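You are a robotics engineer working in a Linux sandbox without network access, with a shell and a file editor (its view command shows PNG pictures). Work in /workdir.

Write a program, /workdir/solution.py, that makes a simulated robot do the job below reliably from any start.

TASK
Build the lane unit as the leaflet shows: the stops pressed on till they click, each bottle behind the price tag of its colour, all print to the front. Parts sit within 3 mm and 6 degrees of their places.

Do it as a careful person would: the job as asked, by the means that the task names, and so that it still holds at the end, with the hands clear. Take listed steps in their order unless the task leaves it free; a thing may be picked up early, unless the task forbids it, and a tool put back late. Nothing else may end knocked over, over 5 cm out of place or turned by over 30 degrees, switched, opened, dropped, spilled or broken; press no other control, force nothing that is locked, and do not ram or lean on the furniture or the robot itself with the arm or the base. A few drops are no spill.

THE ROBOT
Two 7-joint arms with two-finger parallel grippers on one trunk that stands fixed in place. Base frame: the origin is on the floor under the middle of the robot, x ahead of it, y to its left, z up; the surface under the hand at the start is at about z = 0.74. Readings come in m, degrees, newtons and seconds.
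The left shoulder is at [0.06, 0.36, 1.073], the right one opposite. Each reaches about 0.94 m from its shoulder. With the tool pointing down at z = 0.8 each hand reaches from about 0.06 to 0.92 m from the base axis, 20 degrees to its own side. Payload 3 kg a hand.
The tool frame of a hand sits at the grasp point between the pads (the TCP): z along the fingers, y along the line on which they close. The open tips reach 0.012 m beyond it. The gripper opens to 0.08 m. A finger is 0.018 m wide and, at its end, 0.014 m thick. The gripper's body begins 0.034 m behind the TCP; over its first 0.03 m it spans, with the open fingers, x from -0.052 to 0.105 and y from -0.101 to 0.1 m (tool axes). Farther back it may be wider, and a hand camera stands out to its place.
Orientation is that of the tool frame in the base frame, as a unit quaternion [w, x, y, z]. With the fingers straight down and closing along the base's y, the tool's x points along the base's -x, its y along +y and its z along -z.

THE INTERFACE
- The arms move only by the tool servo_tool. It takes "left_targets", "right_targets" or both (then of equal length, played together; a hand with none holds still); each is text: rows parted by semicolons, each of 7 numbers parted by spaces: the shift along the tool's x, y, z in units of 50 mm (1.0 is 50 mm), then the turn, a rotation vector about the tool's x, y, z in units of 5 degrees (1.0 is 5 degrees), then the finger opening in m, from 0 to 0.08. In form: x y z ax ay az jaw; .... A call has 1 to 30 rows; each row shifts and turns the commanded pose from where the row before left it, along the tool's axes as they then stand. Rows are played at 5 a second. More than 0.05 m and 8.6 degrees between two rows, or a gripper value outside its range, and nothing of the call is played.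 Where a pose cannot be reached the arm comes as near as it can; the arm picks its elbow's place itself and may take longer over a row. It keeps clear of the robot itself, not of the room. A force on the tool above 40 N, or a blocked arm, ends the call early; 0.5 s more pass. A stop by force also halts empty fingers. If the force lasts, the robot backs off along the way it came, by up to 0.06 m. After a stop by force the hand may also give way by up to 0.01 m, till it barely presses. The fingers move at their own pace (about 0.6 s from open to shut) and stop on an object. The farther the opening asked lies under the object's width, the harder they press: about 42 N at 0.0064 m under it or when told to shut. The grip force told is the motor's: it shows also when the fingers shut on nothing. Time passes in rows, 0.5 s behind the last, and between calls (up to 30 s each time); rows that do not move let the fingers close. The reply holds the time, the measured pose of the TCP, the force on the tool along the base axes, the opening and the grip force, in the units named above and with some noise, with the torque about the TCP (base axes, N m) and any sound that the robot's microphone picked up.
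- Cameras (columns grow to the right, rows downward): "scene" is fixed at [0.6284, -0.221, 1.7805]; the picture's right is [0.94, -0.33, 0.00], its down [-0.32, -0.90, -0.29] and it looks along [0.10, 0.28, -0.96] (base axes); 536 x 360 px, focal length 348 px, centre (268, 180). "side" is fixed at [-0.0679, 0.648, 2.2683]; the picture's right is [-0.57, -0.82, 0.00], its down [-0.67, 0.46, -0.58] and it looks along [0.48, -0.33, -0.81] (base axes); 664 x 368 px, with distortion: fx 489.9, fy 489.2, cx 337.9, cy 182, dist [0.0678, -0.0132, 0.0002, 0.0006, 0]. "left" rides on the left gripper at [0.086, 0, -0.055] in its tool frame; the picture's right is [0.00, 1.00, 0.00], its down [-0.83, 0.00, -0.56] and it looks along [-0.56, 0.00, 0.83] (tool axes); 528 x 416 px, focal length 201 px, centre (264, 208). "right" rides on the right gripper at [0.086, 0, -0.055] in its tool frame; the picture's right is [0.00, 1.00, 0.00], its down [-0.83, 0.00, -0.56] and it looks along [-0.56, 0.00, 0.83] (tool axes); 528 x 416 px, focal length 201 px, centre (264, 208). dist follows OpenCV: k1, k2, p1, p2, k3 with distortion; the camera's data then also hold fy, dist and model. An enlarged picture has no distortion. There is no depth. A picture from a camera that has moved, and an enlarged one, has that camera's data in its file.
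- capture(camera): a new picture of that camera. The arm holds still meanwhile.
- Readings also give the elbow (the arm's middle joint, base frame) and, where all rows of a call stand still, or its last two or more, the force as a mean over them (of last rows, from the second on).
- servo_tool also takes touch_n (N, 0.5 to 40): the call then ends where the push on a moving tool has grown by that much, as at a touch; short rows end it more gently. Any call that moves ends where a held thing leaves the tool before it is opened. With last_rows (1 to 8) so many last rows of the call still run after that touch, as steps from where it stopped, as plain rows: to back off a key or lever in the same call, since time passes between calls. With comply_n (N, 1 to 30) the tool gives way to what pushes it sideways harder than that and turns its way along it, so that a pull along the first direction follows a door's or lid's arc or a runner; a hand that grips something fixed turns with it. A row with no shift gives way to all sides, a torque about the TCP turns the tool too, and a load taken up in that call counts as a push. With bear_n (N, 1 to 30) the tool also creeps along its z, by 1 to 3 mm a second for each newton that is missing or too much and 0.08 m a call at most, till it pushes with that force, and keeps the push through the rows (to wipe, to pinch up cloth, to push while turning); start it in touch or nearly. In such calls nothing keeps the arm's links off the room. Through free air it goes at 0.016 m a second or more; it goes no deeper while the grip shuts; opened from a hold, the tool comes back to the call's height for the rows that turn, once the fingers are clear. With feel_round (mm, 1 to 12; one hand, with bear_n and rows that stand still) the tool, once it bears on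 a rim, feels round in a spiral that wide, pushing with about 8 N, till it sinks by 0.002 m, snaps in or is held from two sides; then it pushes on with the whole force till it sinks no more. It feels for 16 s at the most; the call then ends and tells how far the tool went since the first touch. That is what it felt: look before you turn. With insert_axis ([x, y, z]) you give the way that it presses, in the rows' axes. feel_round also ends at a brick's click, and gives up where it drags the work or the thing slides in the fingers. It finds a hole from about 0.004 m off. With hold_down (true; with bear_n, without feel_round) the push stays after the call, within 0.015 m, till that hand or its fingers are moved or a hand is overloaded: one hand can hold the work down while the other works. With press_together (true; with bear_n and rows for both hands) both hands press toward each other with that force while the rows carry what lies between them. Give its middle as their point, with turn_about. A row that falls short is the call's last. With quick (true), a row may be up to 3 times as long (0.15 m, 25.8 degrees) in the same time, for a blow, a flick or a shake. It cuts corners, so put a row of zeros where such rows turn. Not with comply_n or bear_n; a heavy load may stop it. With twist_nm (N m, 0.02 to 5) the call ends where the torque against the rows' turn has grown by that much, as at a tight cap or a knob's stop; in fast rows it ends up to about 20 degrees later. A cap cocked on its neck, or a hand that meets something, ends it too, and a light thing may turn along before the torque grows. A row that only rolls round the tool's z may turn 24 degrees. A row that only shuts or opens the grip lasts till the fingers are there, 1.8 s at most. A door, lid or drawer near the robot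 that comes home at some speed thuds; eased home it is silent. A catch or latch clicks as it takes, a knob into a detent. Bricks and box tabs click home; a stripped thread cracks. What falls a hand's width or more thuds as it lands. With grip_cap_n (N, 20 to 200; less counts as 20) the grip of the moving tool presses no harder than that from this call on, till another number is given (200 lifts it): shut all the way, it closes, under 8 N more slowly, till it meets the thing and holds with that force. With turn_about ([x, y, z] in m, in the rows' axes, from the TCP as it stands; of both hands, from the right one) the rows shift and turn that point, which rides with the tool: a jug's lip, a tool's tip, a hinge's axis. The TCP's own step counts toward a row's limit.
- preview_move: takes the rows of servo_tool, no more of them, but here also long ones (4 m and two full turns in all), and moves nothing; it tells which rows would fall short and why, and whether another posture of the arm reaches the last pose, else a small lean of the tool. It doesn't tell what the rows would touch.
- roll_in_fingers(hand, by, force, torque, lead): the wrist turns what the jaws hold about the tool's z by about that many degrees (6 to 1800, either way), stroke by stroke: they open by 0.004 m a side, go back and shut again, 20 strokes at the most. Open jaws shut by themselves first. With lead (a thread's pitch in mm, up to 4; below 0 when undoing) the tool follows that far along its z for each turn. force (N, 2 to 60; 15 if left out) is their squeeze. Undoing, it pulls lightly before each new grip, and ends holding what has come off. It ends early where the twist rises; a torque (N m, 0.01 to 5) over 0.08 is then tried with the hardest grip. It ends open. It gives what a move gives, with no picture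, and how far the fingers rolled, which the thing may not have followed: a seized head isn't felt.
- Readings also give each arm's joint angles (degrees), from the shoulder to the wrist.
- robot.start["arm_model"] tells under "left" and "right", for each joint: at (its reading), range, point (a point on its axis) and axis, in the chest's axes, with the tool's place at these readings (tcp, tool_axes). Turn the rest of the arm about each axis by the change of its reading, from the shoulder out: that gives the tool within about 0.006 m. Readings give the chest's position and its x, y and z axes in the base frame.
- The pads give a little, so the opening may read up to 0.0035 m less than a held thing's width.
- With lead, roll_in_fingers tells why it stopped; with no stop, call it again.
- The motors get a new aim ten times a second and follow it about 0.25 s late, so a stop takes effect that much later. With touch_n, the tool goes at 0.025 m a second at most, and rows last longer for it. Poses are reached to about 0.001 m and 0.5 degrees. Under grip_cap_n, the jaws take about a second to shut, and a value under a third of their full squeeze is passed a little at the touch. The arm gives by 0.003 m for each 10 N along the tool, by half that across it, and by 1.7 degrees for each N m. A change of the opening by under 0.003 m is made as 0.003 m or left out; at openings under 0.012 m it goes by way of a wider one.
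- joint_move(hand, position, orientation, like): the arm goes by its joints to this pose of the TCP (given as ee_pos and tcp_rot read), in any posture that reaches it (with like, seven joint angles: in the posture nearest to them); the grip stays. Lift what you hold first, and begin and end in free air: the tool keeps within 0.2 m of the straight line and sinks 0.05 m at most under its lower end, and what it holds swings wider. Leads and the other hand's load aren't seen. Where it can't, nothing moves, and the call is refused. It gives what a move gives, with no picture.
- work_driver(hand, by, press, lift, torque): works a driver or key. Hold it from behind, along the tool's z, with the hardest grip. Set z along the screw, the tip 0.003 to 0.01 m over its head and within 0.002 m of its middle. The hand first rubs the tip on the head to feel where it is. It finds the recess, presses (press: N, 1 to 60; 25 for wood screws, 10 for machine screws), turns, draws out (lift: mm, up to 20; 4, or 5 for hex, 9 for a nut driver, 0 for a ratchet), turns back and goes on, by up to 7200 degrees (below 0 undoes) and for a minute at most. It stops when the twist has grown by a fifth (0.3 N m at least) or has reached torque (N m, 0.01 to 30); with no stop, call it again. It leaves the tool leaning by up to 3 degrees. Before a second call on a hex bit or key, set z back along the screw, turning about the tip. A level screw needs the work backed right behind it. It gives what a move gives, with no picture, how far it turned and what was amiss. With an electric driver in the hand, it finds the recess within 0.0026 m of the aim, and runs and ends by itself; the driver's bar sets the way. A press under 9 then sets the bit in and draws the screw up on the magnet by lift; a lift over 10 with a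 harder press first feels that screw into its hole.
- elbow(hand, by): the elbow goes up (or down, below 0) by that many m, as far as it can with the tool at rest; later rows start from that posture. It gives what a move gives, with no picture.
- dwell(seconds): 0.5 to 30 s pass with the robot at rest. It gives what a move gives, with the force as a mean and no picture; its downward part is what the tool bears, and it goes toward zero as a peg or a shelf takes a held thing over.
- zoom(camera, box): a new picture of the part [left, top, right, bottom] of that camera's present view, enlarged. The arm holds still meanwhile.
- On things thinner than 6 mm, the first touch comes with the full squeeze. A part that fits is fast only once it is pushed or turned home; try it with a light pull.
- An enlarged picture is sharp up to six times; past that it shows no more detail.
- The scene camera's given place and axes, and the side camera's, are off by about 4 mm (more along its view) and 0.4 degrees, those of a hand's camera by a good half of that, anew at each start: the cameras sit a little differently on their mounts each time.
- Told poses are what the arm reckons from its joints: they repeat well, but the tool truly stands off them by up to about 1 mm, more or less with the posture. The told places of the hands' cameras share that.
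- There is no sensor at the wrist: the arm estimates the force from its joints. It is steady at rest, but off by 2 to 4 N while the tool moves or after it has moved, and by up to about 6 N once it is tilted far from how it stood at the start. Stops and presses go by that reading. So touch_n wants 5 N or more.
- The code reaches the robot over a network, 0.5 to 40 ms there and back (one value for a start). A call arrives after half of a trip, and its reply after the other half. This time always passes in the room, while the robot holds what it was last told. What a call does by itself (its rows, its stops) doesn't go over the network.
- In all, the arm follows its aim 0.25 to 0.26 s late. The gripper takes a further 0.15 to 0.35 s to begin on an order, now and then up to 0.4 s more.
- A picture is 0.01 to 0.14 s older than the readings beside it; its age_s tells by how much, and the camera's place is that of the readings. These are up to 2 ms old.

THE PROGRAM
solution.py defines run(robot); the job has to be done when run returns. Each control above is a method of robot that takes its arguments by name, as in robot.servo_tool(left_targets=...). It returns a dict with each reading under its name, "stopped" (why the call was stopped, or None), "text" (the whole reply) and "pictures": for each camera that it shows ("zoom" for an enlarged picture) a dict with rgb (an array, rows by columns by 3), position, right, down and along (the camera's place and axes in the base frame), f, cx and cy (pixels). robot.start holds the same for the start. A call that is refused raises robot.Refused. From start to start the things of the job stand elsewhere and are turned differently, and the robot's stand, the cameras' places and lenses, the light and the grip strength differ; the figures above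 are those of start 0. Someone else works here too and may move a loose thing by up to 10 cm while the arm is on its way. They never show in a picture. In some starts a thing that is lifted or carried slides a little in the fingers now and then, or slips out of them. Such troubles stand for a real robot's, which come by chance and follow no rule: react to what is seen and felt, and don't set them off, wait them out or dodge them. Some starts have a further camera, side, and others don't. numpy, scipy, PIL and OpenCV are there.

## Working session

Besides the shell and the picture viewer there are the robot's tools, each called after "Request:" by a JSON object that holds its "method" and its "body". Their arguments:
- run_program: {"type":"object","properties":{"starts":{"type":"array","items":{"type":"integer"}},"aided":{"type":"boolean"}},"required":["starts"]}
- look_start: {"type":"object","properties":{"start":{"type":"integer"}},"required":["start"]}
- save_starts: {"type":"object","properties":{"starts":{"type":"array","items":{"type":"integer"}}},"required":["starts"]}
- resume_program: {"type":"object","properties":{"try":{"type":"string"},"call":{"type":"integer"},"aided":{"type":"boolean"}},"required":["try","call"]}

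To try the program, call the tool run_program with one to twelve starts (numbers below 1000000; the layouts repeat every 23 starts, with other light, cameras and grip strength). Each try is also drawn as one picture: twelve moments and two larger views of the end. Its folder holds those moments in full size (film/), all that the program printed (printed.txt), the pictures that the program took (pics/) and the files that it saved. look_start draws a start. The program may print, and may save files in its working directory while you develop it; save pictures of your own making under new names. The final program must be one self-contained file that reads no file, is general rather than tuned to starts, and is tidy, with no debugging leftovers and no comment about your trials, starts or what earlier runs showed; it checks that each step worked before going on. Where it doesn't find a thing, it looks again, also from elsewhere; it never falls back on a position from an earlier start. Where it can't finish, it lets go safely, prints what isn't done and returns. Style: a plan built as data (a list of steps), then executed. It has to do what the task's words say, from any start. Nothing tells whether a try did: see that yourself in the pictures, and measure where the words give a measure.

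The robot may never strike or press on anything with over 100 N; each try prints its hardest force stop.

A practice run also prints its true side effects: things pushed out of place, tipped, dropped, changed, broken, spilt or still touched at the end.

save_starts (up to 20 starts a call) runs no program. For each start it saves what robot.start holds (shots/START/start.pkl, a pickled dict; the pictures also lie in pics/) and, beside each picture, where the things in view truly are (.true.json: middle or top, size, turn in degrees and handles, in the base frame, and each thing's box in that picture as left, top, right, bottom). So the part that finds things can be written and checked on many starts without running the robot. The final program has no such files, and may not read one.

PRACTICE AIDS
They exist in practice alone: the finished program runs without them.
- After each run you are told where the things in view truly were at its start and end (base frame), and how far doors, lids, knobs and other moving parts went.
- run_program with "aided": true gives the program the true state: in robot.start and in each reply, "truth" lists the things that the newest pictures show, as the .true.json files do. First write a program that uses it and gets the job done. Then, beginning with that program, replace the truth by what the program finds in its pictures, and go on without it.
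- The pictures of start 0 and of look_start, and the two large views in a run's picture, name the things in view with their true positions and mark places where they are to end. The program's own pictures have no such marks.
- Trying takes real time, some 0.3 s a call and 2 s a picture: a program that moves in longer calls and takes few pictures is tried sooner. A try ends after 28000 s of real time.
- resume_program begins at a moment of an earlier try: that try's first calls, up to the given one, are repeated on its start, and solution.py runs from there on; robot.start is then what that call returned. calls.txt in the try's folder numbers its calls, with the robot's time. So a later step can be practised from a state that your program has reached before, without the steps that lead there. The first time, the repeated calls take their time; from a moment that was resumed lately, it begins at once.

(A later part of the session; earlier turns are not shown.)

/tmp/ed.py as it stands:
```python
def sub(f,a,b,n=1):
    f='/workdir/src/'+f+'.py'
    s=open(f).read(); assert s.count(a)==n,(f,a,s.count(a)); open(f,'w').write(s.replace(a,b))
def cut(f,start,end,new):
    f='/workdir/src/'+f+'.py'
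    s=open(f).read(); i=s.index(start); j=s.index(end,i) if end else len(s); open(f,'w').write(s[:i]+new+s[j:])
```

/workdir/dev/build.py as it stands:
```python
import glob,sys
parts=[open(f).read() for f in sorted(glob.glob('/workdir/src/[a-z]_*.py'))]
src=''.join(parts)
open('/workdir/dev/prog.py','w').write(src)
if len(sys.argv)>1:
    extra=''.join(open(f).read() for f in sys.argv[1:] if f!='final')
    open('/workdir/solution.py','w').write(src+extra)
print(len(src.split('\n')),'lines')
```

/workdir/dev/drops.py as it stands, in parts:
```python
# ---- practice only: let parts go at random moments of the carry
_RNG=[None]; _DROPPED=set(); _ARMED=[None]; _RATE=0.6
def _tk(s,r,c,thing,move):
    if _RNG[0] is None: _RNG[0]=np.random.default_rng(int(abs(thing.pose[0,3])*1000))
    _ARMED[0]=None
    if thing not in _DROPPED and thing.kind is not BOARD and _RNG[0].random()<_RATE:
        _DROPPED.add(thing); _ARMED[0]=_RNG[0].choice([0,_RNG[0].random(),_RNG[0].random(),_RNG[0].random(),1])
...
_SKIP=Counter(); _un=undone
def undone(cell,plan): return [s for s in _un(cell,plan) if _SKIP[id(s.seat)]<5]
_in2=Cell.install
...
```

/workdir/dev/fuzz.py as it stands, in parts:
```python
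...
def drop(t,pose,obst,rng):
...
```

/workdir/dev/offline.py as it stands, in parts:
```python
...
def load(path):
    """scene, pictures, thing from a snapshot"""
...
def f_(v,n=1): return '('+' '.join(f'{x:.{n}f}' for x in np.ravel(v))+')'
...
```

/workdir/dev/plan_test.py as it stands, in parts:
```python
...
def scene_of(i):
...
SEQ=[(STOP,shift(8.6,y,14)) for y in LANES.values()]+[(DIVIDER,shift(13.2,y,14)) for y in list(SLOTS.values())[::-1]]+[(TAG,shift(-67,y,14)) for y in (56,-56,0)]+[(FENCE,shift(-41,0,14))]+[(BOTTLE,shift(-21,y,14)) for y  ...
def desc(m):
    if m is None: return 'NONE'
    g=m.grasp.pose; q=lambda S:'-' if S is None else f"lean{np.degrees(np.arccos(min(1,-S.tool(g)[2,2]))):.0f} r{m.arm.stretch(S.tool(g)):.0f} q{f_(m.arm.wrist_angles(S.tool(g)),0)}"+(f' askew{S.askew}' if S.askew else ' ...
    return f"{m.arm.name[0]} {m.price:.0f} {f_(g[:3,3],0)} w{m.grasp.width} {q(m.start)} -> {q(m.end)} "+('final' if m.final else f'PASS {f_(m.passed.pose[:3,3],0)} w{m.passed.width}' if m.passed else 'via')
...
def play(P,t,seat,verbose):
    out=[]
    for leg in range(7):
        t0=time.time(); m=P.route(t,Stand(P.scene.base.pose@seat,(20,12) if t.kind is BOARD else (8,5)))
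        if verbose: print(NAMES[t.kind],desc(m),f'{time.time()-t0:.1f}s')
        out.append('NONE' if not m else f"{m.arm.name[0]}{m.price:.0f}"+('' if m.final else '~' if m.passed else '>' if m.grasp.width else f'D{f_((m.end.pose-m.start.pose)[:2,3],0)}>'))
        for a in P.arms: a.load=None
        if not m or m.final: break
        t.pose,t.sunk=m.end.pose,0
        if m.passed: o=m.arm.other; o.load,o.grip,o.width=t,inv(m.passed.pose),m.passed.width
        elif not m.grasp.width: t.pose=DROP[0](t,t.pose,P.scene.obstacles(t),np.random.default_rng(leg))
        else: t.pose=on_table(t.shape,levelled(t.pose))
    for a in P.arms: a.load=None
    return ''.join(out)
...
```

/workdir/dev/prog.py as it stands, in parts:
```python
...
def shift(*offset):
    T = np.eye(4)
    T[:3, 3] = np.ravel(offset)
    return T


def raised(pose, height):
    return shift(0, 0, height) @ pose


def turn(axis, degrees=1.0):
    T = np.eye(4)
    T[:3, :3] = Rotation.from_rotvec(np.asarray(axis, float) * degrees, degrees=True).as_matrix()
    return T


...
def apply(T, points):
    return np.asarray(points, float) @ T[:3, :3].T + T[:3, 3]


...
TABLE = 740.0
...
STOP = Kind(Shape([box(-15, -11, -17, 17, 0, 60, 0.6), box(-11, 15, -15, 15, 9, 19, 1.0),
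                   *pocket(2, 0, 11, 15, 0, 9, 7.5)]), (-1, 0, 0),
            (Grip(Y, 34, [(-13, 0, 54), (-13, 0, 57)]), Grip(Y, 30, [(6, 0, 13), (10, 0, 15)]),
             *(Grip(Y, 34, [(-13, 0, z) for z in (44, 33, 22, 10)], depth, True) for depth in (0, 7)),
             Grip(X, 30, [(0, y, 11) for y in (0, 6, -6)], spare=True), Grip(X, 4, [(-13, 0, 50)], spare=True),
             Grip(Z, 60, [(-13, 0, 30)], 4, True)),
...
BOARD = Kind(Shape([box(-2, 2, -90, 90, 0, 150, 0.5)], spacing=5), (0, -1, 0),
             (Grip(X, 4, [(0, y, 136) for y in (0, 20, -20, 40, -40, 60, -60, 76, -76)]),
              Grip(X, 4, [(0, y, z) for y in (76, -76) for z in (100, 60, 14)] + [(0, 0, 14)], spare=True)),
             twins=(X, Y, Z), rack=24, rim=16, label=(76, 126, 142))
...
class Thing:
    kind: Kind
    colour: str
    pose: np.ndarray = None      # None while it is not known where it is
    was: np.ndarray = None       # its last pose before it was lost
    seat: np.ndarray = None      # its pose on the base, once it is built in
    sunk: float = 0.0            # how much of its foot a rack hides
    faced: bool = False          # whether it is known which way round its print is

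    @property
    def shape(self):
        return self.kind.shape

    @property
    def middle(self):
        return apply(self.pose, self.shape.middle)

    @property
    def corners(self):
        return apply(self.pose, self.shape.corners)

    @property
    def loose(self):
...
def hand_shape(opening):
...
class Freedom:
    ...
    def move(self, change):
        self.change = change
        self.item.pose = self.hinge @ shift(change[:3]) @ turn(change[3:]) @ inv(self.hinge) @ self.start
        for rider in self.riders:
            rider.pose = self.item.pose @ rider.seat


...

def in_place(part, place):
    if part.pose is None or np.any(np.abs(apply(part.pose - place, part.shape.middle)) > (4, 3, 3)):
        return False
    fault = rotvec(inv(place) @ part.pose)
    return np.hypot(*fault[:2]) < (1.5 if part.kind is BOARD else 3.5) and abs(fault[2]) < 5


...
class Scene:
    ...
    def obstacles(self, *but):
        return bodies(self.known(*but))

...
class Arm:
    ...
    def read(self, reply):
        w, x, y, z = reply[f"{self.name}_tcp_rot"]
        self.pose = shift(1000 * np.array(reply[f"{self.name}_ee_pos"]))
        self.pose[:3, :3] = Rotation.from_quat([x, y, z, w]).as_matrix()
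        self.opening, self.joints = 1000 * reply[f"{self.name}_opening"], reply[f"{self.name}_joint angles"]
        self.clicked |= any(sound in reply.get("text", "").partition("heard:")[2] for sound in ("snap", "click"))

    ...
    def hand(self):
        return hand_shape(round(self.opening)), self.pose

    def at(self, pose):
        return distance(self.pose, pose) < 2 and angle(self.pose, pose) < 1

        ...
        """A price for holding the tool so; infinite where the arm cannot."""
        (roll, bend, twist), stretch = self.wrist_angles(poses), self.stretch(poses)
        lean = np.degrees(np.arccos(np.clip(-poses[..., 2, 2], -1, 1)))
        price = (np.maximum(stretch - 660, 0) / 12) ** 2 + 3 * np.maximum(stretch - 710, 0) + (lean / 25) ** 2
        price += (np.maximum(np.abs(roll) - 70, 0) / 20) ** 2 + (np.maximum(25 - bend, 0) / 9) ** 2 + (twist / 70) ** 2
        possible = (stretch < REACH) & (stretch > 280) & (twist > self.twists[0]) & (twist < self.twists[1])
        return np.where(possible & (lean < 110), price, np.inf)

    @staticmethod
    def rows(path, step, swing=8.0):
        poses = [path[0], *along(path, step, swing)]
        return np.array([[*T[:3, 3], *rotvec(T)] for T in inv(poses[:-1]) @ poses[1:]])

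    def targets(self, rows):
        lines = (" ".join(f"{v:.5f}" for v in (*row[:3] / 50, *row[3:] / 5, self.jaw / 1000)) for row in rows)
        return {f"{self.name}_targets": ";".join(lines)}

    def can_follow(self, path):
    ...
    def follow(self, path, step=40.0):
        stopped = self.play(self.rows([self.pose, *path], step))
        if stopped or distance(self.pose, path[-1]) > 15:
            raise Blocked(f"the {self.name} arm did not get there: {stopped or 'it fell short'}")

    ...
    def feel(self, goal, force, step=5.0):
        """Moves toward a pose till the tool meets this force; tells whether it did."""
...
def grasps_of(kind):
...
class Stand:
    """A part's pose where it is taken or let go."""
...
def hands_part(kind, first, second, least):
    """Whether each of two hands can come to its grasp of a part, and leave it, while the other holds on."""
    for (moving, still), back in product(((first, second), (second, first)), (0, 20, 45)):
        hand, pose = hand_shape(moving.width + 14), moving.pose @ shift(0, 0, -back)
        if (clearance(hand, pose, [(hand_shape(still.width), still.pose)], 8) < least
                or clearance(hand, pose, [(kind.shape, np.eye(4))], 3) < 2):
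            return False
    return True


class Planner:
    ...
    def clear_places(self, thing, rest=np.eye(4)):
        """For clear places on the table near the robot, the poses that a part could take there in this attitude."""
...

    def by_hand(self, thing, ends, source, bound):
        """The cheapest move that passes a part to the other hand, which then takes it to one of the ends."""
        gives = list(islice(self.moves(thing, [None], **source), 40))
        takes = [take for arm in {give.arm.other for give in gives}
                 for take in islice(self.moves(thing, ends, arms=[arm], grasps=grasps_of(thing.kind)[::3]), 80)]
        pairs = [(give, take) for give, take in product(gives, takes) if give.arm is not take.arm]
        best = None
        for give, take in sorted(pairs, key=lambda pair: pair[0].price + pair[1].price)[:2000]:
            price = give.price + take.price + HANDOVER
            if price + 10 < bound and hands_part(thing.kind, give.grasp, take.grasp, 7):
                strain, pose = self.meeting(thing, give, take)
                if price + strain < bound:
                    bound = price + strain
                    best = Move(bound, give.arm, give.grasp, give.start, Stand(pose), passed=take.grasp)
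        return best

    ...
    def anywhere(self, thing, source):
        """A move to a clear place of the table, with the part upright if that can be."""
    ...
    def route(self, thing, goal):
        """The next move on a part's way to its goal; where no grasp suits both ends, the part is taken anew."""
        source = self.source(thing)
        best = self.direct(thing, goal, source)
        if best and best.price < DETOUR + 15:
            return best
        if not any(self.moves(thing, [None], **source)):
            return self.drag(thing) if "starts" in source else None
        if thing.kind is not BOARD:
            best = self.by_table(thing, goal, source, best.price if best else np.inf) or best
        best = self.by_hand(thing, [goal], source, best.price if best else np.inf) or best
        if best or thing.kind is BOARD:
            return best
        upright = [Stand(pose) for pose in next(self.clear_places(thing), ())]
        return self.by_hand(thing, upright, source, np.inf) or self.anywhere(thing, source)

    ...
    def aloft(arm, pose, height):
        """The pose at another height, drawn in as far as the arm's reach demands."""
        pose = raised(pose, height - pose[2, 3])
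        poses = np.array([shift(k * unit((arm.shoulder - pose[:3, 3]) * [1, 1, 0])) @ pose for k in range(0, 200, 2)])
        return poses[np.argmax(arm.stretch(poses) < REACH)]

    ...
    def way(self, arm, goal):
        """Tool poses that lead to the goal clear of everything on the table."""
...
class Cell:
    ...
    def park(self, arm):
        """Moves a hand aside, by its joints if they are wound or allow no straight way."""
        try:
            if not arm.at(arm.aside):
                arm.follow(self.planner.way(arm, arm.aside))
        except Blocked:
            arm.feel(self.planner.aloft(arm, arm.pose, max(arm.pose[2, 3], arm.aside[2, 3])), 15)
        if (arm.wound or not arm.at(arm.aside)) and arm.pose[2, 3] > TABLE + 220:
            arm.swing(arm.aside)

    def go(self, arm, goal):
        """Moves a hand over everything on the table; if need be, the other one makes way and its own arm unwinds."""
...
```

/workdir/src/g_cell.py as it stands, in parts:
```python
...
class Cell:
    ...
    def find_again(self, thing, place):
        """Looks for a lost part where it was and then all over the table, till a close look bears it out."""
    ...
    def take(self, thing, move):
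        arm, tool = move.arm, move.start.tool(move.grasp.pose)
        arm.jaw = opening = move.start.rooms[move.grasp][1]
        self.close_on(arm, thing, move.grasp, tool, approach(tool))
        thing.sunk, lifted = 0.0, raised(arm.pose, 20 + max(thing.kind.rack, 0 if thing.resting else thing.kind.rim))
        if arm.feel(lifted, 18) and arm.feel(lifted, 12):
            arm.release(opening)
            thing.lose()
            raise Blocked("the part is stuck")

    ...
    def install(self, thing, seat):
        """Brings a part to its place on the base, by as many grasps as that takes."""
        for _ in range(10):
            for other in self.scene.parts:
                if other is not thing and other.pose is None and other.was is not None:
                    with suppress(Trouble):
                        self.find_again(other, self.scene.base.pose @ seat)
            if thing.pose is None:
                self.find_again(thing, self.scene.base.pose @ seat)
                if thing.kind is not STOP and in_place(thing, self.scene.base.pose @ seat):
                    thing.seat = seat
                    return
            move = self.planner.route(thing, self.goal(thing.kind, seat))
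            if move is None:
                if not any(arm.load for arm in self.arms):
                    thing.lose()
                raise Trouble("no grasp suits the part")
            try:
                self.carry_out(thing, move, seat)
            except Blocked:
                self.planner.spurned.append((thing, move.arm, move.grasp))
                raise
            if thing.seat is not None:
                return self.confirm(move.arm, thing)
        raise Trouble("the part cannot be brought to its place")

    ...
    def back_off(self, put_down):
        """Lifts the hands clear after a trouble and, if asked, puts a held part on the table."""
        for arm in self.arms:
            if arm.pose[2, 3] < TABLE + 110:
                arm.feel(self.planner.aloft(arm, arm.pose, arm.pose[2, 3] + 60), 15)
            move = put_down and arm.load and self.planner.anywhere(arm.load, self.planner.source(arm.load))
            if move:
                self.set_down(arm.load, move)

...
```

```bash
cd /workdir && cat > /tmp/e4.py <<'EOF'
exec(open('/tmp/ed.py').read())
cut('f_plan','    def by_hand(self','        pairs = [(give, take)','''    def by_hand(self, thing, ends, source, bound=np.inf, keep=None):
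        """The cheapest move that passes a part to the other hand for one of the ends, with a later grasp kept free."""
        gives, takes = list(islice(self.moves(thing, [None], **source), 40)), []
        for arm in {give.arm.other for give in gives}:
            moves = self.moves(thing, ends, arms=[arm], grasps=grasps_of(thing.kind)[::3])
            takes += islice((move for move in moves if not keep or hands_part(thing.kind, move.grasp, keep, 12)), 80)
''')
cut('f_plan','        if best or thing.kind is BOARD:\n','    @staticmethod\n    def aloft','''        if best:
            return best
        if thing.kind is BOARD:
            last = next(self.moves(thing, [goal]), None)
            return last and self.by_hand(thing, [None], source, keep=last.grasp)
        upright = [Stand(pose) for pose in next(self.clear_places(thing), ())]
        return self.by_hand(thing, upright, source) or self.anywhere(thing, source)

''')
EOF
python3 /tmp/e4.py; python3 dev/build.py
cat > /tmp/t31.py <<'EOF'
import sys; sys.path.insert(0,'/workdir/dev')
from fuzz import *
def case(seed):
    rng=np.random.default_rng(seed); i=(0,2,1,6)[seed%4]
    S,arms=scene_of(i); P=Planner(S,arms); by=S.base.pose[1,3]; S.top=np.array([[540.,by-650],[1200,by+650]])
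    for kind,seat in SEQ[:-1]:
        c=[p for p in S.parts if p.kind is kind and p.seat is None and p.pose is not None]
        if c: c[0].seat=seat; c[0].sunk=0
    for a in arms: a.pose=a.aside
    t=S.parts[0]; t.sunk=0
    where=[rng.choice([rng.uniform(920,960),rng.uniform(740,800)]),by+rng.uniform(230,320),800]
    pose=shift(where)@turn(Z,rng.normal(0,20))@turn(Y,rng.choice([-90,90]))@shift(-t.shape.middle)
    t.pose=t.was=drop(t,pose,S.obstacles(t),rng); t0=time.time()
    info=f"{seed} by{by} at{f_(t.middle-[0,by,TABLE],0)} up{f_(t.pose[2,:3],2)}"
    r=play(P,t,SEQ[-1][1],False)
    return f'{info} {r} end{f_(t.middle-[0,by,TABLE],0)} {time.time()-t0:.0f}s'
if __name__=='__main__':
    for r in Pool(2).imap(case,map(int,sys.argv[1:]) if sys.argv[1:] else range(16)): print(r,flush=True)
EOF
sed -i 's/for leg in range(7)/for leg in range(12)/' dev/plan_test.py
OMP_NUM_THREADS=1 timeout 560 python3 /tmp/t31.py
```

```text
2009 lines
0 by100.0 at(949 226 18) up(0.98 0.00 0.21) l87D(0 285)>l52D(-331 0)>l1D(-47 0)>l34 end(567 509 2) 3s
1 by50.0 at(949 316 18) up(0.98 0.01 0.21) l66D(-21 118)>l47D(-13 74)>l42D(-312 0)>l1D(-45 0)>l30 end(567 506 2) 4s
2 by0.0 at(928 241 22) up(-0.98 0.09 -0.16) l53D(0 285)>l41D(-310 0)>l1D(-44 0)>l107~r17 end(622 83 207) 7s
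3 by-50.0 at(922 285 21) up(-0.98 -0.03 -0.22) l43D(0 225)>l38D(-353 0)>l108~r12 end(633 44 169) 5s
4 by100.0 at(772 233 26) up(-1.00 0.04 0.06) l12D(0 300)>l10D(-207 0)>NONE end(567 535 2) 2s
5 by50.0 at(948 256 20) up(-0.99 0.07 -0.15) l81D(0 270)>l53D(-335 0)>l1D(-48 0)>l123~r23 end(611 37 183) 8s
6 by0.0 at(764 262 25) up(1.00 0.03 -0.07) l8D(0 255)>l6D(-199 0)>l93~r16 end(623 71 178) 2s
7 by-50.0 at(792 250 26) up(-1.00 0.01 0.09) l8D(0 255)>l7D(-227 0)>l107~r12 end(633 44 169) 3s
8 by100.0 at(937 301 21) up(0.99 -0.13 0.10) l71D(0 225)>l52D(-319 0)>l1D(-46 0)>NONE end(567 517 2) 4s
9 by50.0 at(961 300 18) up(-0.99 0.06 -0.15) l88D(0 225)>l54D(-338 0)>l1D(-48 0)>l123~r23 end(611 37 183) 8s
10 by0.0 at(753 243 19) up(-1.00 0.00 0.02) l8D(0 255)>l5D(-186 0)>l118~r15 end(621 35 156) 4s
11 by-50.0 at(770 232 20) up(-1.00 0.00 0.02) l8D(0 270)>l6D(-204 0)>l112~r12 end(633 44 169) 4s
12 by100.0 at(935 247 21) up(0.99 0.10 0.14) l73D(0 249)>l62D(-57 48)>l29D(-307 0)>l31 end(567 535 2) 3s
13 by50.0 at(953 259 19) up(-0.99 0.08 -0.14) l85D(0 236)>l62D(-80 67)>l24D(-299 0)>l119~r23 end(642 30 213) 7s
14 by0.0 at(961 307 5) up(-1.00 -0.00 -0.04) l87D(0 195)>l54D(-346 0)>l1D(-50 0)>l119~r15 end(621 35 156) 6s
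15 by-50.0 at(950 240 18) up(0.98 0.03 0.18) l69D(0 270)>l49D(-335 0)>l1D(-48 0)>l42 end(567 502 2) 3s
```

```bash
cd /workdir && cat > /tmp/t32.py <<'EOF'
import sys; sys.path.insert(0,'/workdir/dev'); sys.path.insert(0,'/tmp')
from t31 import *
import prog
o=Planner.by_hand
def bh(s,thing,ends,source,bound=np.inf,keep=None):
    r=o(s,thing,ends,source,bound,keep)
    print('by_hand',ends,keep and p_(keep.pose),desc(r))
    if keep:
        gives=list(islice(s.moves(thing,[None],**source),40)); print(len(gives),[desc(g) for g in gives[:4]])
        mv=s.moves(thing,ends,arms=[gives[0].arm.other],grasps=grasps_of(thing.kind)[::3])
        tk=list(islice((m for m in mv if hands_part(thing.kind,m.grasp,keep,12)),80)); print(len(tk),[p_(m.grasp.pose) for m in tk[::8]])
        print(sum(hands_part(thing.kind,g.grasp,m.grasp,7) for g in gives[:3] for m in tk))
    return r
Planner.by_hand=bh
print(case(4)); print(case(8))
EOF
OMP_NUM_THREADS=1 python3 /tmp/t32.py
```

```text
by_hand [Stand(pose=array([[  1. ,   0. ,   0. , 832.5],
       [  0. ,   1. ,   0. , 100. ],
       [  0. ,   0. ,   1. , 754. ],
       [  0. ,   0. ,   0. ,   1. ]]), spare=(20, 12), price=0.0, askew=0.0, rooms={})] None NONE
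by_hand [None] (0.0 60.0 136.0)(104.1 -104.1 37.9) NONE
40 ['l 27 (0 -76 14) w4 lean90 r504 q(-74 94 -75) -> - via', 'l 28 (0 -76 14) w4 lean90 r504 q(-74 94 105) -> - via', 'l 28 (0 -76 14) w4 lean90 r458 q(-90 90 -82) -> - via', 'l 29 (0 -76 14) w4 lean90 r458 q(-90 90 98) -> - via']
0 []
0
4 by100.0 at(772 233 26) up(-1.00 0.04 0.06) l12D(0 300)>l10D(-207 0)>NONE end(567 535 2) 2s
by_hand [Stand(pose=array([[  1. ,   0. ,   0. , 832.5],
       [  0. ,   1. ,   0. , 100. ],
       [  0. ,   0. ,   1. , 754. ],
       [  0. ,   0. ,   0. ,   1. ]]), spare=(20, 12), price=0.0, askew=0.0, rooms={})] None NONE
by_hand [None] (0.0 60.0 136.0)(104.1 -104.1 37.9) NONE
40 ['l 16 (0 -40 136) w4 lean90 r584 q(-65 103 -64) -> - via', 'l 16 (0 -40 136) w4 lean90 r567 q(-68 100 -66) -> - via', 'l 16 (0 -40 136) w4 lean90 r550 q(-73 97 -68) -> - via', 'l 16 (0 -40 136) w4 lean90 r534 q(-77 95 -70) -> - via']
0 []
0
8 by100.0 at(937 301 21) up(0.99 -0.13 0.10) l71D(0 225)>l52D(-319 0)>l1D(-46 0)>NONE end(567 517 2) 4s
```

```bash
cd /workdir && cat > /tmp/e5.py <<'EOF'
exec(open('/tmp/ed.py').read())
sub('f_plan','[(hand_shape(still.width), still.pose)], 8) < least','[(hand_shape(still.width), still.pose)], least) < least')
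# lifting clear of the table's top
sub('g_cell','''        thing.sunk, lifted = 0.0, raised(arm.pose, 20 + max(thing.kind.rack, 0 if thing.resting else thing.kind.rim))
''','''        thing.sunk = 0.0
        lifted = raised(arm.pose, 20 + max(thing.kind.rack, 0 if thing.resting else thing.kind.rim, -arm.height))
''')
sub('g_cell','''            if arm.pose[2, 3] < TABLE + 110:
                arm.feel(self.planner.aloft(arm, arm.pose, arm.pose[2, 3] + 60), 15)
''','''            if arm.pose[2, 3] < TABLE + 110:
                arm.feel(self.planner.aloft(arm, arm.pose, arm.pose[2, 3] + 60 - min(arm.height, 0)), 15)
''')
sub('e_arm','''    def at(self, pose):''','''    @property
    def height(self):
        """Of the hand's lowest point over the table."""
        return apply(self.pose, self.hand[0].corners)[:, 2].min() - TABLE

    def at(self, pose):''')
# leaning plate
sub('d_scene','''def in_place(part, place):''','''def in_place(part, place, lean=3.5):''')
sub('d_scene','''(1.5 if part.kind is BOARD else 3.5)''','''(1.5 if part.kind is BOARD else lean)''')
cut('g_cell','''            if thing.pose is None:
                self.find_again(thing, self.scene.base.pose @ seat)''','''            if move is None:''','''            if thing.pose is None:
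                self.find_again(thing, self.scene.base.pose @ seat)
            goal = self.goal(thing.kind, seat)
            move = self.planner.route(thing, goal)
            if thing.kind is not STOP and not any(arm.load for arm in self.arms):
                if in_place(thing, goal.pose, 3.5 if move and move.final else 6):
                    thing.seat = seat
                    return
''')
EOF
python3 /tmp/e5.py; python3 dev/build.py; OMP_NUM_THREADS=1 python3 /tmp/t31.py 4 8; sed -n '/def install/,/def carry_out/p' src/g_cell.py
```

```text
2017 lines
4 by100.0 at(772 233 26) up(-1.00 0.04 0.06) l12D(0 300)>l10D(-207 0)>l96~r63~l9 end(616 -74 221) 9s
8 by100.0 at(937 301 21) up(0.99 -0.13 0.10) l71D(0 225)>l52D(-319 0)>l1D(-46 0)>l83~r79~l10 end(639 -190 162) 5s
    def install(self, thing, seat):
        """Brings a part to its place on the base, by as many grasps as that takes."""
        for _ in range(10):
            for other in self.scene.parts:
                if other is not thing and other.pose is None and other.was is not None:
                    with suppress(Trouble):
                        self.find_again(other, self.scene.base.pose @ seat)
            if thing.pose is None:
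                self.find_again(thing, self.scene.base.pose @ seat)
            goal = self.goal(thing.kind, seat)
            move = self.planner.route(thing, goal)
            if thing.kind is not STOP and not any(arm.load for arm in self.arms):
                if in_place(thing, goal.pose, 3.5 if move and move.final else 6):
                    thing.seat = seat
                    return
            if move is None:
                if not any(arm.load for arm in self.arms):
                    thing.lose()
                raise Trouble("no grasp suits the part")
            try:
                self.carry_out(thing, move, seat)
            except Blocked:
                self.planner.spurned.append((thing, move.arm, move.grasp))
                raise
            if thing.seat is not None:
                return self.confirm(move.arm, thing)
        raise Trouble("the part cannot be brought to its place")

    def carry_out(self, thing, move, seat):
```

```bash
cd /workdir && cat dev/resume.py; ls runs/023_start21/state*; W=170 dev/lg 023_start21 850 900 | head -40; python3 dev/resume.py runs/023_start21/state864.pkl; tail -3 solution.py | cut -c1-200
```

```text
import sys,base64,subprocess
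d=open(sys.argv[1],'rb').read()
open('/tmp/_res.py','w').write(f"import base64\n_STATE=_pk.loads(base64.b64decode({base64.b64encode(d)!r}))\n")
subprocess.run(['python3','/workdir/dev/build.py','/workdir/dev/hooks.py','/tmp/_res.py',*sys.argv[2:]])
runs/023_start21/state014.pkl
runs/023_start21/state040.pkl
runs/023_start21/state054.pkl
runs/023_start21/state1143.pkl
runs/023_start21/state130.pkl
runs/023_start21/state1404.pkl
runs/023_start21/state144.pkl
runs/023_start21/state1667.pkl
runs/023_start21/state186.pkl
runs/023_start21/state198.pkl
runs/023_start21/state239.pkl
runs/023_start21/state265.pkl
runs/023_start21/state280.pkl
runs/023_start21/state304.pkl
runs/023_start21/state319.pkl
runs/023_start21/state430.pkl
runs/023_start21/state463.pkl
runs/023_start21/state478.pkl
runs/023_start21/state550.pkl
runs/023_start21/state577.pkl
runs/023_start21/state589.pkl
runs/023_start21/state646.pkl
runs/023_start21/state662.pkl
runs/023_start21/state727.pkl
runs/023_start21/state756.pkl
runs/023_start21/state793.pkl
runs/023_start21/state804.pkl
runs/023_start21/state854.pkl
runs/023_start21/state864.pkl
[850]     r t=1200.0 14 {'touch_n': 6} (744.7 -5.2 844.4) F (0.6 0.0 1.4) op 24.7 j (15 72 39) stopped in row 14 (right hand): TOUCH
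[850]   felt True part on base (-20.3 -56.2 14.5)(-0.1 -0.2 -0.3) from (-21.2 -56.0 76.7)(-0.0 0.4 0.2)
[851]     r t=1201.1 1  (744.7 -5.3 844.4) F (0.5 -0.2 1.5) op 33.8 j (15 72 39) 
[852]     r t=1202.8 6  (744.0 -5.5 914.5) F (-0.7 0.6 -0.5) op 33.8 j (15 67 39) 
[854] register True sup 0.65 e 0.61 len 11.4 (764.1 49.5 740.1)(0.0 -0.0 0.7) ['(0.07 -0.05 -0.22 -0.07 -0.03 0.08)'] TRUTH d(0.1 -0.5 0.1) yaw -89.0 tilt 0
[854] sits bottle/orange True sup 0.41 e 0.45 len 8.6 ->  (-20.9 -57.1 14.5)(-0.7 0.2 -0.4) TRUTH d(0.0 -1.3 0.6) yaw -92.0 tilt 0
[854] ===== back board 1414s
[854] ROUTE board/teal left 51 (0 40 136) w4 lean20 r711 q-97 askew-4 -> lean20 r708 q-75 final 0s
[856]     r t=1207.3 12  (695.4 -106.0 1004.6) F (0.2 1.4 1.8) op 33.8 j (-36 36 61) 
[858]     l t=1210.6 11  (864.6 370.4 926.9) F (0.5 0.8 1.3) op 24.2 j (0 62 -12) 
[859] check board/teal sup 0.60 e 0.86 len 3.7 moved (-0.4 0.5 -0.0)(-0.0 0.0 -0.2) TRUTH d(0.1 0.5 -0.0) yaw -90.0 tilt 0
[860]     l t=1211.5 1  (865.7 370.4 926.5) F (1.6 0.8 0.7) op 24.2 j (-0 62 -12) 
[861]     l t=1213.8 9 {'touch_n': 7} (867.0 370.4 881.7) F (2.6 0.7 0.2) op 24.2 j (-0 66 -11) 
[862]     l t=1214.7 1  (868.3 370.5 882.4) F (0.4 0.8 0.0) op 24.2 j (-0 67 -11) 
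[863]     l t=1215.8 1  (866.0 370.2 882.0) F (-3.4 1.7 -0.2) op 4.1 j (-1 67 -11) 
[864]     l t=1218.2 9 {'touch_n': 18} (867.2 370.7 926.0) F (-0.3 1.7 0.2) op 0.0 j (-1 63 -11) stopped in row 9 (left hand): the held thing left the tool
[864] TROUBLE the part slipped out of the fingers
[864] ===== back board 1426s
[866]     l t=1220.4 8  (833.9 381.8 950.7) F (-0.2 -2.6 2.4) op 0.0 j (11 48 -22) 
[869]     l t=1224.2 16  (833.5 279.4 949.3) F (-0.8 -0.6 1.5) op 0.0 j (35 56 -45) 
[872]     l t=1226.7 10  (809.7 331.5 950.1) F (0.1 -0.8 1.2) op 0.0 j (29 44 -36) 
[873] find board/teal sup 0.80 e 0.94 len 16.5 (897.7 348.9 781.2)(1.6 -101.8 2.1) UNFACED ODD 4s TRUTH d(-0.6 0.8 -0.1) yaw -88.0 tilt 102
[875]     l t=1232.8 6  (762.5 322.6 955.8) F (-1.8 0.4 1.8) op 0.0 j (40 37 -43) 
[878]     l t=1236.2 14  (802.0 408.3 955.9) F (0.5 0.5 1.3) op 0.0 j (8 42 -20) 
[881]     l t=1241.2 22  (802.3 282.9 956.1) F (-0.4 1.5 0.3) op 0.0 j (41 53 -50) 
[882] find board/teal sup 0.76 e 0.88 len 17.1 (897.9 348.7 781.2)(1.8 -101.6 2.0) UNFACED ODD 4s TRUTH d(-0.5 0.6 0.2) yaw -88.0 tilt 102
[882] ROUTE board/teal left 30 (16 -1 65) w0 lean25 r620 q1 -> lean25 r625 q-1 DRAG (5 30) 1s
[884]     r t=1249.2 12  (599.6 -450.0 1029.9) F (1.0 0.8 0.2) op 33.8 j (-76 6 67) 
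[886]     l t=1253.0 14  (830.9 345.6 870.3) F (-1.0 1.8 1.0) op 12.0 j (24 48 -26) 
[887] check board/teal sup 0.82 e 0.98 len 3.9 moved (0.2 -0.1 0.1)(-0.0 -0.2 0.1) TRUTH d(-0.6 0.5 0.1) yaw -88.0 tilt 102
[888]     l t=1254.7 5  (831.6 344.4 798.6) F (-1.7 -1.1 2.2) op 0.0 j (20 56 -21) 
[889]     l t=1256.3 6 {'touch_n': 6} (831.8 345.0 784.2) F (-0.4 1.8 3.6) op 0.0 j (19 58 -19) stopped in row 5 (left hand): TOUCH
[890]     l t=1258.0 6 {'bear_n': 6} (834.5 360.1 784.7) F (-2.2 0.4 7.1) op 0.0 j (17 58 -19) 
[891]     l t=1259.7 6 {'bear_n': 6} (836.3 375.1 785.2) F (-1.2 0.0 3.7) op 0.0 j (16 58 -18) 
[892]     l t=1261.2 5  (837.0 374.6 853.3) F (-0.8 0.3 3.1) op 0.0 j (18 50 -22) 
[894]     l t=1264.0 11  (827.9 456.1 926.7) F (0.1 -0.7 -0.1) op 0.0 j (-5 44 -8) 
[897]     l t=1267.8 16  (829.0 281.9 926.9) F (0.9 -0.5 1.0) op 0.0 j (46 58 -52) 
[900]     l t=1270.4 10  (835.4 369.8 950.5) F (-1.2 1.0 -0.9) op 0.0 j (22 48 -33) 
2017 lines
    log('END',f'{_time.time()-_T0:.0f}s')
import base64
_STATE=_pk.loads(base64.b64decode(b'gASVIC8AAAAAAAB9lCiMBnRoaW5nc5RdlCgojBZudW1weS5fY29yZS5tdWx0aWFycmF5lIwMX3JlY29uc3RydWN0lJOUjAVudW1weZSMB25kYXJyYXmUk5RLAIWUQwFilIeUUpQoSwFLBEsEhpRoBowFZHR5cGWUk5SM
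```

Request:
{"method": "resume_program", "body": {"try": "023_start21", "call": 864, "aided": true}}

```text
start 21: the program ran to its end; ended at 1530 s after 198 calls; force stops 0; side effects: none; picture: runs/024_start21/film.png
truly, at the start (base frame, m): lane divider middle [0.665, 0.388, 0.77], turned -90.0 degrees; lane divider middle [0.665, 0.343, 0.77], turned -90.0 degrees; lane divider middle [0.665, 0.297, 0.77], turned -90.0 degrees; lane divider middle [0.665, 0.252, 0.77], turned -90.0 degrees; front fence middle [0.802, 0.33, 0.764], turned -90.0 degrees; back board middle [0.868, 0.33, 0.821], turned -90.0 degrees; price tag middle [0.745, -0.31, 0.763], turned -90.0 degrees; small shampoo bottle middle [0.844, -0.248, 0.791], turned -79.0 degrees; price tag middle [0.745, -0.16, 0.763], turned -90.0 degrees; small conditioner bottle middle [0.906, -0.261, 0.791], turned 161.0 degrees; price tag middle [0.745, -0.235, 0.763], turned -90.0 degrees; small conditioner bottle middle [0.824, -0.145, 0.791], turned 70.0 degrees; lane stop middle [0.658, -0.171, 0.77], turned -61.0 degrees; lane stop middle [0.675, -0.242, 0.77], turned -133.0 degrees; lane stop middle [0.606, -0.236, 0.77], turned -50.0 degrees; lane unit base middle [0.765, 0.05, 0.755], turned -90.0 degrees
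truly, at the end (base frame, m): lane divider middle [0.778, -0.034, 0.778], turned -89.0 degrees; lane divider middle [0.777, 0.022, 0.778], turned -89.0 degrees; lane divider middle [0.777, 0.078, 0.778], turned -90.0 degrees; lane divider middle [0.776, 0.134, 0.778], turned -89.0 degrees; front fence middle [0.723, 0.05, 0.772], turned -89.0 degrees; back board middle [0.831, 0.05, 0.829], turned -89.0 degrees; price tag middle [0.696, 0.105, 0.771], turned -89.0 degrees; small shampoo bottle middle [0.741, 0.105, 0.805], turned -89.0 degrees; price tag middle [0.697, 0.049, 0.771], turned -90.0 degrees; small conditioner bottle middle [0.743, 0.049, 0.805], turned -89.0 degrees; price tag middle [0.698, -0.007, 0.771], turned -89.0 degrees; small conditioner bottle middle [0.744, -0.006, 0.805], turned -92.0 degrees; lane stop middle [0.772, 0.106, 0.784], turned -89.0 degrees; lane stop middle [0.772, 0.05, 0.784], turned -90.0 degrees; lane stop middle [0.773, -0.006, 0.784], turned -89.0 degrees
The lane unit is built.
```

View /workdir/runs/024_start21/film.png

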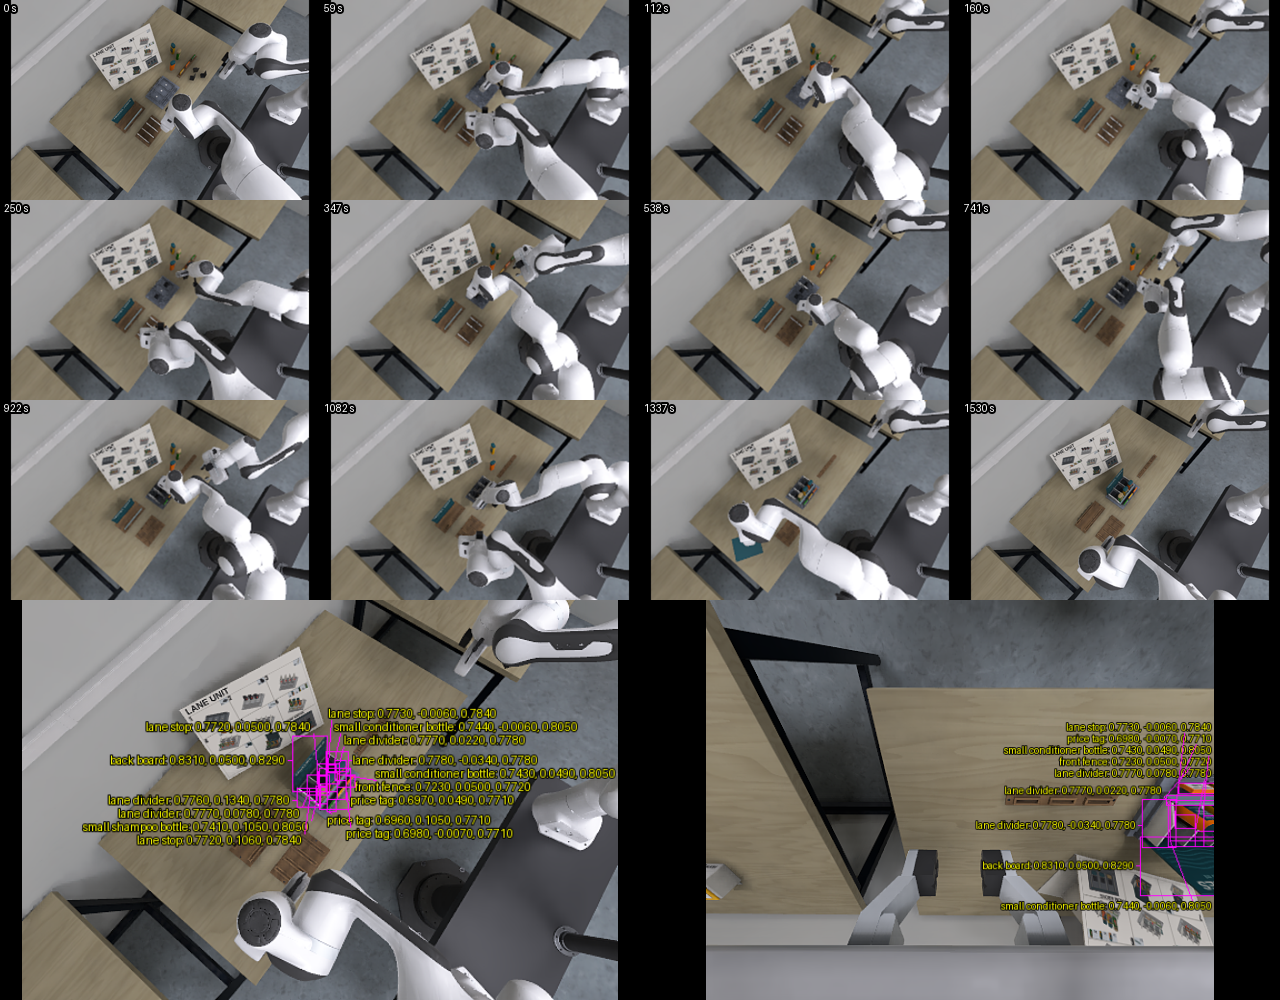

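```bash
cd /workdir; grep -v '^\[[0-9]*\]     [lr] ' runs/024_start21/log.txt | cut -c1-210
```

```text
[864] ===== back board 930s
[873] find board/teal sup 0.78 e 0.92 len 16.6 (897.8 348.7 781.3)(1.7 -101.7 2.1) UNFACED ODD 6s TRUTH d(-0.5 0.6 0.1) yaw -88.0 tilt 102
[882] find board/teal sup 0.76 e 0.87 len 17.1 (897.9 348.4 781.2)(1.8 -101.5 2.0) UNFACED ODD 6s TRUTH d(-0.5 0.3 0.2) yaw -88.0 tilt 102
[882] ROUTE board/teal left 8 (16 -1 65) w0 lean25 r620 q(1 25 2) -> lean25 r646 q(-13 30 -25) DRAG (0 210) 1s
[887] check board/teal sup 0.83 e 0.99 len 3.9 moved (0.2 0.2 0.2)(-0.0 -0.3 0.2) TRUTH d(-0.7 0.6 -0.0) yaw -88.0 tilt 102
[913] find board/teal sup 0.87 e 0.95 len 16.2 (895.6 494.7 746.4)(-28.2 -87.4 -25.7) UNFACED ODD 5s TRUTH d(-0.3 0.0 0.4) yaw -124.0 tilt 91
[922] find board/teal sup 0.82 e 0.93 len 17.1 (895.6 495.0 746.2)(-28.5 -87.4 -25.6) UNFACED ODD 5s TRUTH d(-0.2 0.5 0.0) yaw -124.0 tilt 91
[922] ROUTE board/teal left 7 (17 1 68) w0 lean25 r653 q(2 28 4) -> lean25 r656 q(-1 29 -2) DRAG (-8 44) 1s
[925] check board/teal sup 0.87 e 1.00 len 4.4 moved (-0.6 -0.8 0.0)(0.0 0.1 -0.2) TRUTH d(-0.8 -0.3 -0.4) yaw -124.0 tilt 91
[940] find board/teal sup 0.84 e 0.92 len 16.1 (889.9 529.9 742.0)(-26.8 -87.1 -26.8) UNFACED  5s TRUTH d(-0.2 -0.0 0.0) yaw -124.0 tilt 90
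[949] find board/teal sup 0.79 e 0.97 len 17.1 (889.8 529.8 742.0)(-26.8 -87.1 -26.8) UNFACED  5s TRUTH d(-0.3 -0.0 0.0) yaw -124.0 tilt 90
[949] ROUTE board/teal left 13 (17 5 73) w0 lean25 r664 q(-23 37 -49) -> lean25 r441 q(-73 17 -111) DRAG (-251 0) 1s
[952] check board/teal sup 0.74 e 0.94 len 4.4 moved (-0.1 -0.1 0.3)(-0.1 0.0 0.0) TRUTH d(-0.5 0.1 -0.0) yaw -124.0 tilt 90
[981] find board/teal sup 0.76 e 0.93 len 9.6 (639.9 528.0 742.0)(-28.3 -86.7 -28.3) UNFACED  4s TRUTH d(0.3 0.2 0.0) yaw -126.0 tilt 90
[990] find board/teal sup 0.83 e 0.96 len 17.1 (640.0 527.7 742.0)(-28.3 -86.7 -28.3) UNFACED  4s TRUTH d(0.4 -0.1 0.0) yaw -126.0 tilt 90
[990] ROUTE board/teal left 106 (0 -40 136) w4 lean90 r522 q(-73 96 -72) -> lean44 r554 q(-48 71 82) PASS (0 -76 136) w4 0s
[993] check board/teal sup 0.59 e 0.79 len 5.5 moved (-0.0 -0.6 1.0)(0.1 0.0 0.0) TRUTH d(-0.9 -0.2 -0.0) yaw -126.0 tilt 90
[1002]   felt False part on base (-120.0 479.9 122.6)(-28.6 -86.9 -28.6) from (-119.7 479.7 1.8)(-28.7 -86.6 -28.7)
[1009] in_hand board/teal sup 0.55 e 0.70 len 6.9 slid (-1.7 0.2 2.2)(0.4 0.6 0.3) on base (-157.4 -7.1 107.1)(-23.3 11.1 -4.1) UNFACED
[1019] ROUTE board/teal right 27 (-0 -76 136) w4 - -> lean70 r709 q(74 74 -103) final 0s
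[1024]   felt False part on base (66.7 4.3 49.3)(6.0 0.1 -0.1) from (68.4 3.0 75.7)(6.1 -0.4 -0.1)
[1027] register True sup 0.65 e 0.59 len 7.7 (764.4 49.5 740.1)(0.0 -0.0 0.6) ['(-0.84 0.16 -0.41 -0.05 0.07 0.06)'] TRUTH d(0.4 -0.5 0.1) yaw -89.0 tilt 0
[1027] in_hand board/teal sup 0.85 e 0.96 len 6.0 slid (0.9 -0.0 -1.4)(-0.1 -2.2 -0.0) on base (66.8 7.3 52.8)(8.2 0.1 -0.0) 
[1029]   felt False part on base (67.0 3.4 42.6)(6.0 0.2 0.1) from (68.2 3.0 55.9)(5.9 -0.3 0.1)
[1032] register True sup 0.65 e 0.59 len 7.8 (764.0 49.4 740.3)(0.0 -0.0 0.6) ['(-0.82 -0.24 -0.58 -0.06 0.08 0.09)'] TRUTH d(0.0 -0.6 0.3) yaw -89.0 tilt 0
[1032] in_hand board/teal sup 0.83 e 0.91 len 5.9 slid (0.7 -0.1 -0.3)(0.0 -0.1 0.1) on base (66.9 3.3 42.3)(6.1 0.4 -0.1) 
[1034]   felt False part on base (67.7 3.5 42.2)(5.8 -0.2 0.1) from (67.3 4.7 44.9)(6.3 -0.0 0.0)
[1036]   felt True part on base (67.8 3.5 22.3)(6.1 0.1 0.1) from (67.5 3.7 43.1)(6.2 0.1 -0.0)
[1037]   felt False part on base (67.6 -0.3 27.5)(2.7 -0.1 0.0) from (67.8 3.5 22.3)(6.1 0.1 0.1)
[1038]   felt False part on base (67.8 -0.7 23.9)(-0.1 -0.1 -0.2) from (67.6 -0.3 27.5)(2.7 -0.1 0.0)
[1039]   felt True part on base (68.2 -1.2 12.9)(-0.0 0.1 -0.2) from (67.8 -0.7 23.9)(-0.1 -0.1 -0.2)
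[1042] register True sup 0.66 e 0.61 len 7.9 (764.3 49.3 740.4)(0.0 -0.0 0.7) ['(-1.02 0.10 -0.67 0.00 0.07 0.04)'] TRUTH d(0.3 -0.7 0.4) yaw -89.0 tilt 0
[1042] in_hand board/teal sup 0.85 e 0.93 len 4.9 slid (-1.0 -0.0 0.4)(-0.0 -0.0 -0.1) on base (67.7 -0.5 13.8)(0.0 -0.0 -0.1) 
[1048] register True sup 0.65 e 0.60 len 8.0 (764.1 49.8 740.5)(-0.0 -0.1 0.7) ['(-0.41 0.42 -1.08 0.06 0.06 -0.03)'] TRUTH d(0.1 -0.2 0.5) yaw -89.0 tilt 0
[1048] sits board/teal True sup 0.80 e 0.91 len 5.3 ->  (67.7 -0.4 14.0)(-0.1 -0.0 -0.1) TRUTH d(0.6 0.3 0.5) yaw -89.0 tilt 0
[1051] register True sup 0.68 e 0.65 len 6.6 (763.9 49.8 740.1)(0.0 -0.0 0.7) ['(-0.25 0.30 -0.90 0.03 0.09 -0.03)'] TRUTH d(-0.1 -0.2 0.1) yaw -89.0 tilt 0
[1051] sits board/teal True sup 0.82 e 0.95 len 4.4 ->  (67.7 -0.3 13.9)(0.1 -0.0 -0.1) TRUTH d(0.5 0.3 -0.0) yaw -89.0 tilt 0
[1057] joint_move left (-5 2 -5 122 0 56 -10) None
[1057] SWING left (-5 3 -5 122 1 55 -10)(601.0 450.1 1027.7)(0.0 180.0 -0.5) (-5 2 -5 122 0 56 -10)
[1060] register True sup 0.74 e 0.67 len 12.8 (764.1 49.7 739.2)(0.0 -0.1 0.6) ['(0.68 0.33 0.42 0.00 0.23 -0.08)'] TRUTH d(0.1 -0.3 -0.8) yaw -89.0 tilt 0
[1060] sits board/teal True sup 0.80 e 0.93 len 7.0 ->  (67.3 -0.3 13.9)(-0.1 0.1 -0.0) TRUTH d(0.5 0.3 -0.9) yaw -89.0 tilt 0
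[1060] sits fence/pale blue True sup 0.93 e 0.92 len 4.8 ->  (-41.0 0.2 13.7)(-0.2 0.1 0.1) TRUTH d(0.1 -0.5 -1.1) yaw -89.0 tilt 0
[1060] sits bottle/orange True sup 0.47 e 0.47 len 10.7 ->  (-23.6 -57.7 14.3)(-1.0 2.0 -4.0) TRUTH d(-1.2 -1.4 -0.6) yaw -92.0 tilt 0
[1060] sits bottle/yellow True sup 0.42 e 0.41 len 11.2 ->  (-22.5 -0.4 15.2)(-0.1 0.8 -0.2) TRUTH d(-0.7 0.1 0.4) yaw -89.0 tilt 0
[1060] sits bottle/green True sup 0.43 e 0.44 len 10.2 ->  (-23.0 56.6 14.0)(0.3 0.8 0.0) TRUTH d(0.1 0.7 -0.8) yaw -89.0 tilt 0
[1060] sits tag/orange True sup 0.73 e 0.86 len 7.3 ->  (-66.8 -56.2 14.0)(-0.5 -0.5 -0.0) TRUTH d(-0.3 -0.0 -0.9) yaw -89.0 tilt 0
[1060] sits tag/yellow True sup 0.70 e 0.84 len 6.3 ->  (-67.4 0.1 14.8)(-0.2 0.5 -0.2) TRUTH d(-0.1 0.2 -0.1) yaw -90.0 tilt 0
[1060] sits tag/green True sup 0.66 e 0.71 len 7.5 ->  (-67.0 56.5 13.4)(1.0 -0.3 0.3) TRUTH d(0.4 0.2 -1.5) yaw -89.0 tilt 0
[1060] sits divider/white True sup 0.79 e 0.78 len 4.1 ->  (13.5 84.7 14.6)(0.5 0.3 0.2) TRUTH d(0.7 0.3 -0.2) yaw -89.0 tilt 0
[1060] sits divider/white True sup 0.87 e 0.87 len 4.3 ->  (13.5 -84.8 14.6)(-0.9 0.3 0.2) TRUTH d(0.6 -0.6 -0.2) yaw -89.0 tilt 0
[1060] sits divider/white True sup 0.75 e 0.84 len 3.8 ->  (12.9 -28.0 15.0)(-0.4 0.2 0.1) TRUTH d(0.4 0.0 0.2) yaw -89.0 tilt 0
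[1060] sits divider/white True sup 0.77 e 0.85 len 3.8 ->  (13.3 28.3 15.0)(0.3 0.3 -0.2) TRUTH d(0.2 0.0 0.2) yaw -90.0 tilt 0
[1062] END 1250s
```

```bash
cd /workdir && cat > /tmp/e6.py <<'EOF'
exec(open('/tmp/ed.py').read())
sub('g_cell','''                arm.follow(self.planner.way(arm, arm.aside))
        except Blocked:
            arm.feel(self.planner.aloft(arm, arm.pose, max(arm.pose[2, 3], arm.aside[2, 3])), 15)
        if (arm.wound or not arm.at(arm.aside)) and arm.pose[2, 3] > TABLE + 220:
''','''                arm.follow(self.planner.way(arm, arm.aside))
            if not arm.wound:
                return
        except Blocked:
            arm.feel(self.planner.aloft(arm, arm.pose, max(arm.pose[2, 3], arm.aside[2, 3])), 15)
        if arm.pose[2, 3] > TABLE + 220:
''')
EOF
python3 /tmp/e6.py
python3 - <<'EOF'
s=open('/workdir/dev/drops.py').read()
s=s.replace("_RATE=0.6","_RATE={None:0.6}").replace("thing.kind is not BOARD and _RNG[0].random()<_RATE","_RNG[0].random()<_RATE.get(thing.kind,_RATE[None])")
s=s.replace("def undone(cell,plan): return [s for s in _un(cell,plan) if _SKIP[id(s.seat)]<5]","def undone(cell,plan): return [s for s in _un(cell,plan) if _SKIP[id(s.seat)]<5 or any(a.load and a.load.kind is s.kind for a in cell.arms) and _SKIP[id(s.seat)]<7]")
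open('/workdir/dev/drops.py','w').write(s)
open('/workdir/dev/only_board.py','w').write("_RATE={None:0.0,BOARD:1.0}\n")
EOF
python3 dev/build.py dev/hooks.py dev/drops.py dev/only_board.py; cat dev/sum
```

```text
2019 lines
#!/bin/bash
# sum PREFIX: troubles and endings of the runs
for d in /workdir/runs/$1*; do
  echo "## $(basename $d) $(tail -1 $d/log.txt) $(grep -o 't=[0-9]*' $d/log.txt | tail -1) :: $(tail -1 $d/printed.txt | cut -c1-150)"
  awk '/=====/{s=$3" "$4" "$5} /TROUBLE|Traceback|Error/{print "   ",s,"|",$0} /feel_round/{n++} END{if(n)print "    feel_round x" n}' $d/log.txt | cut -c1-150
done
```

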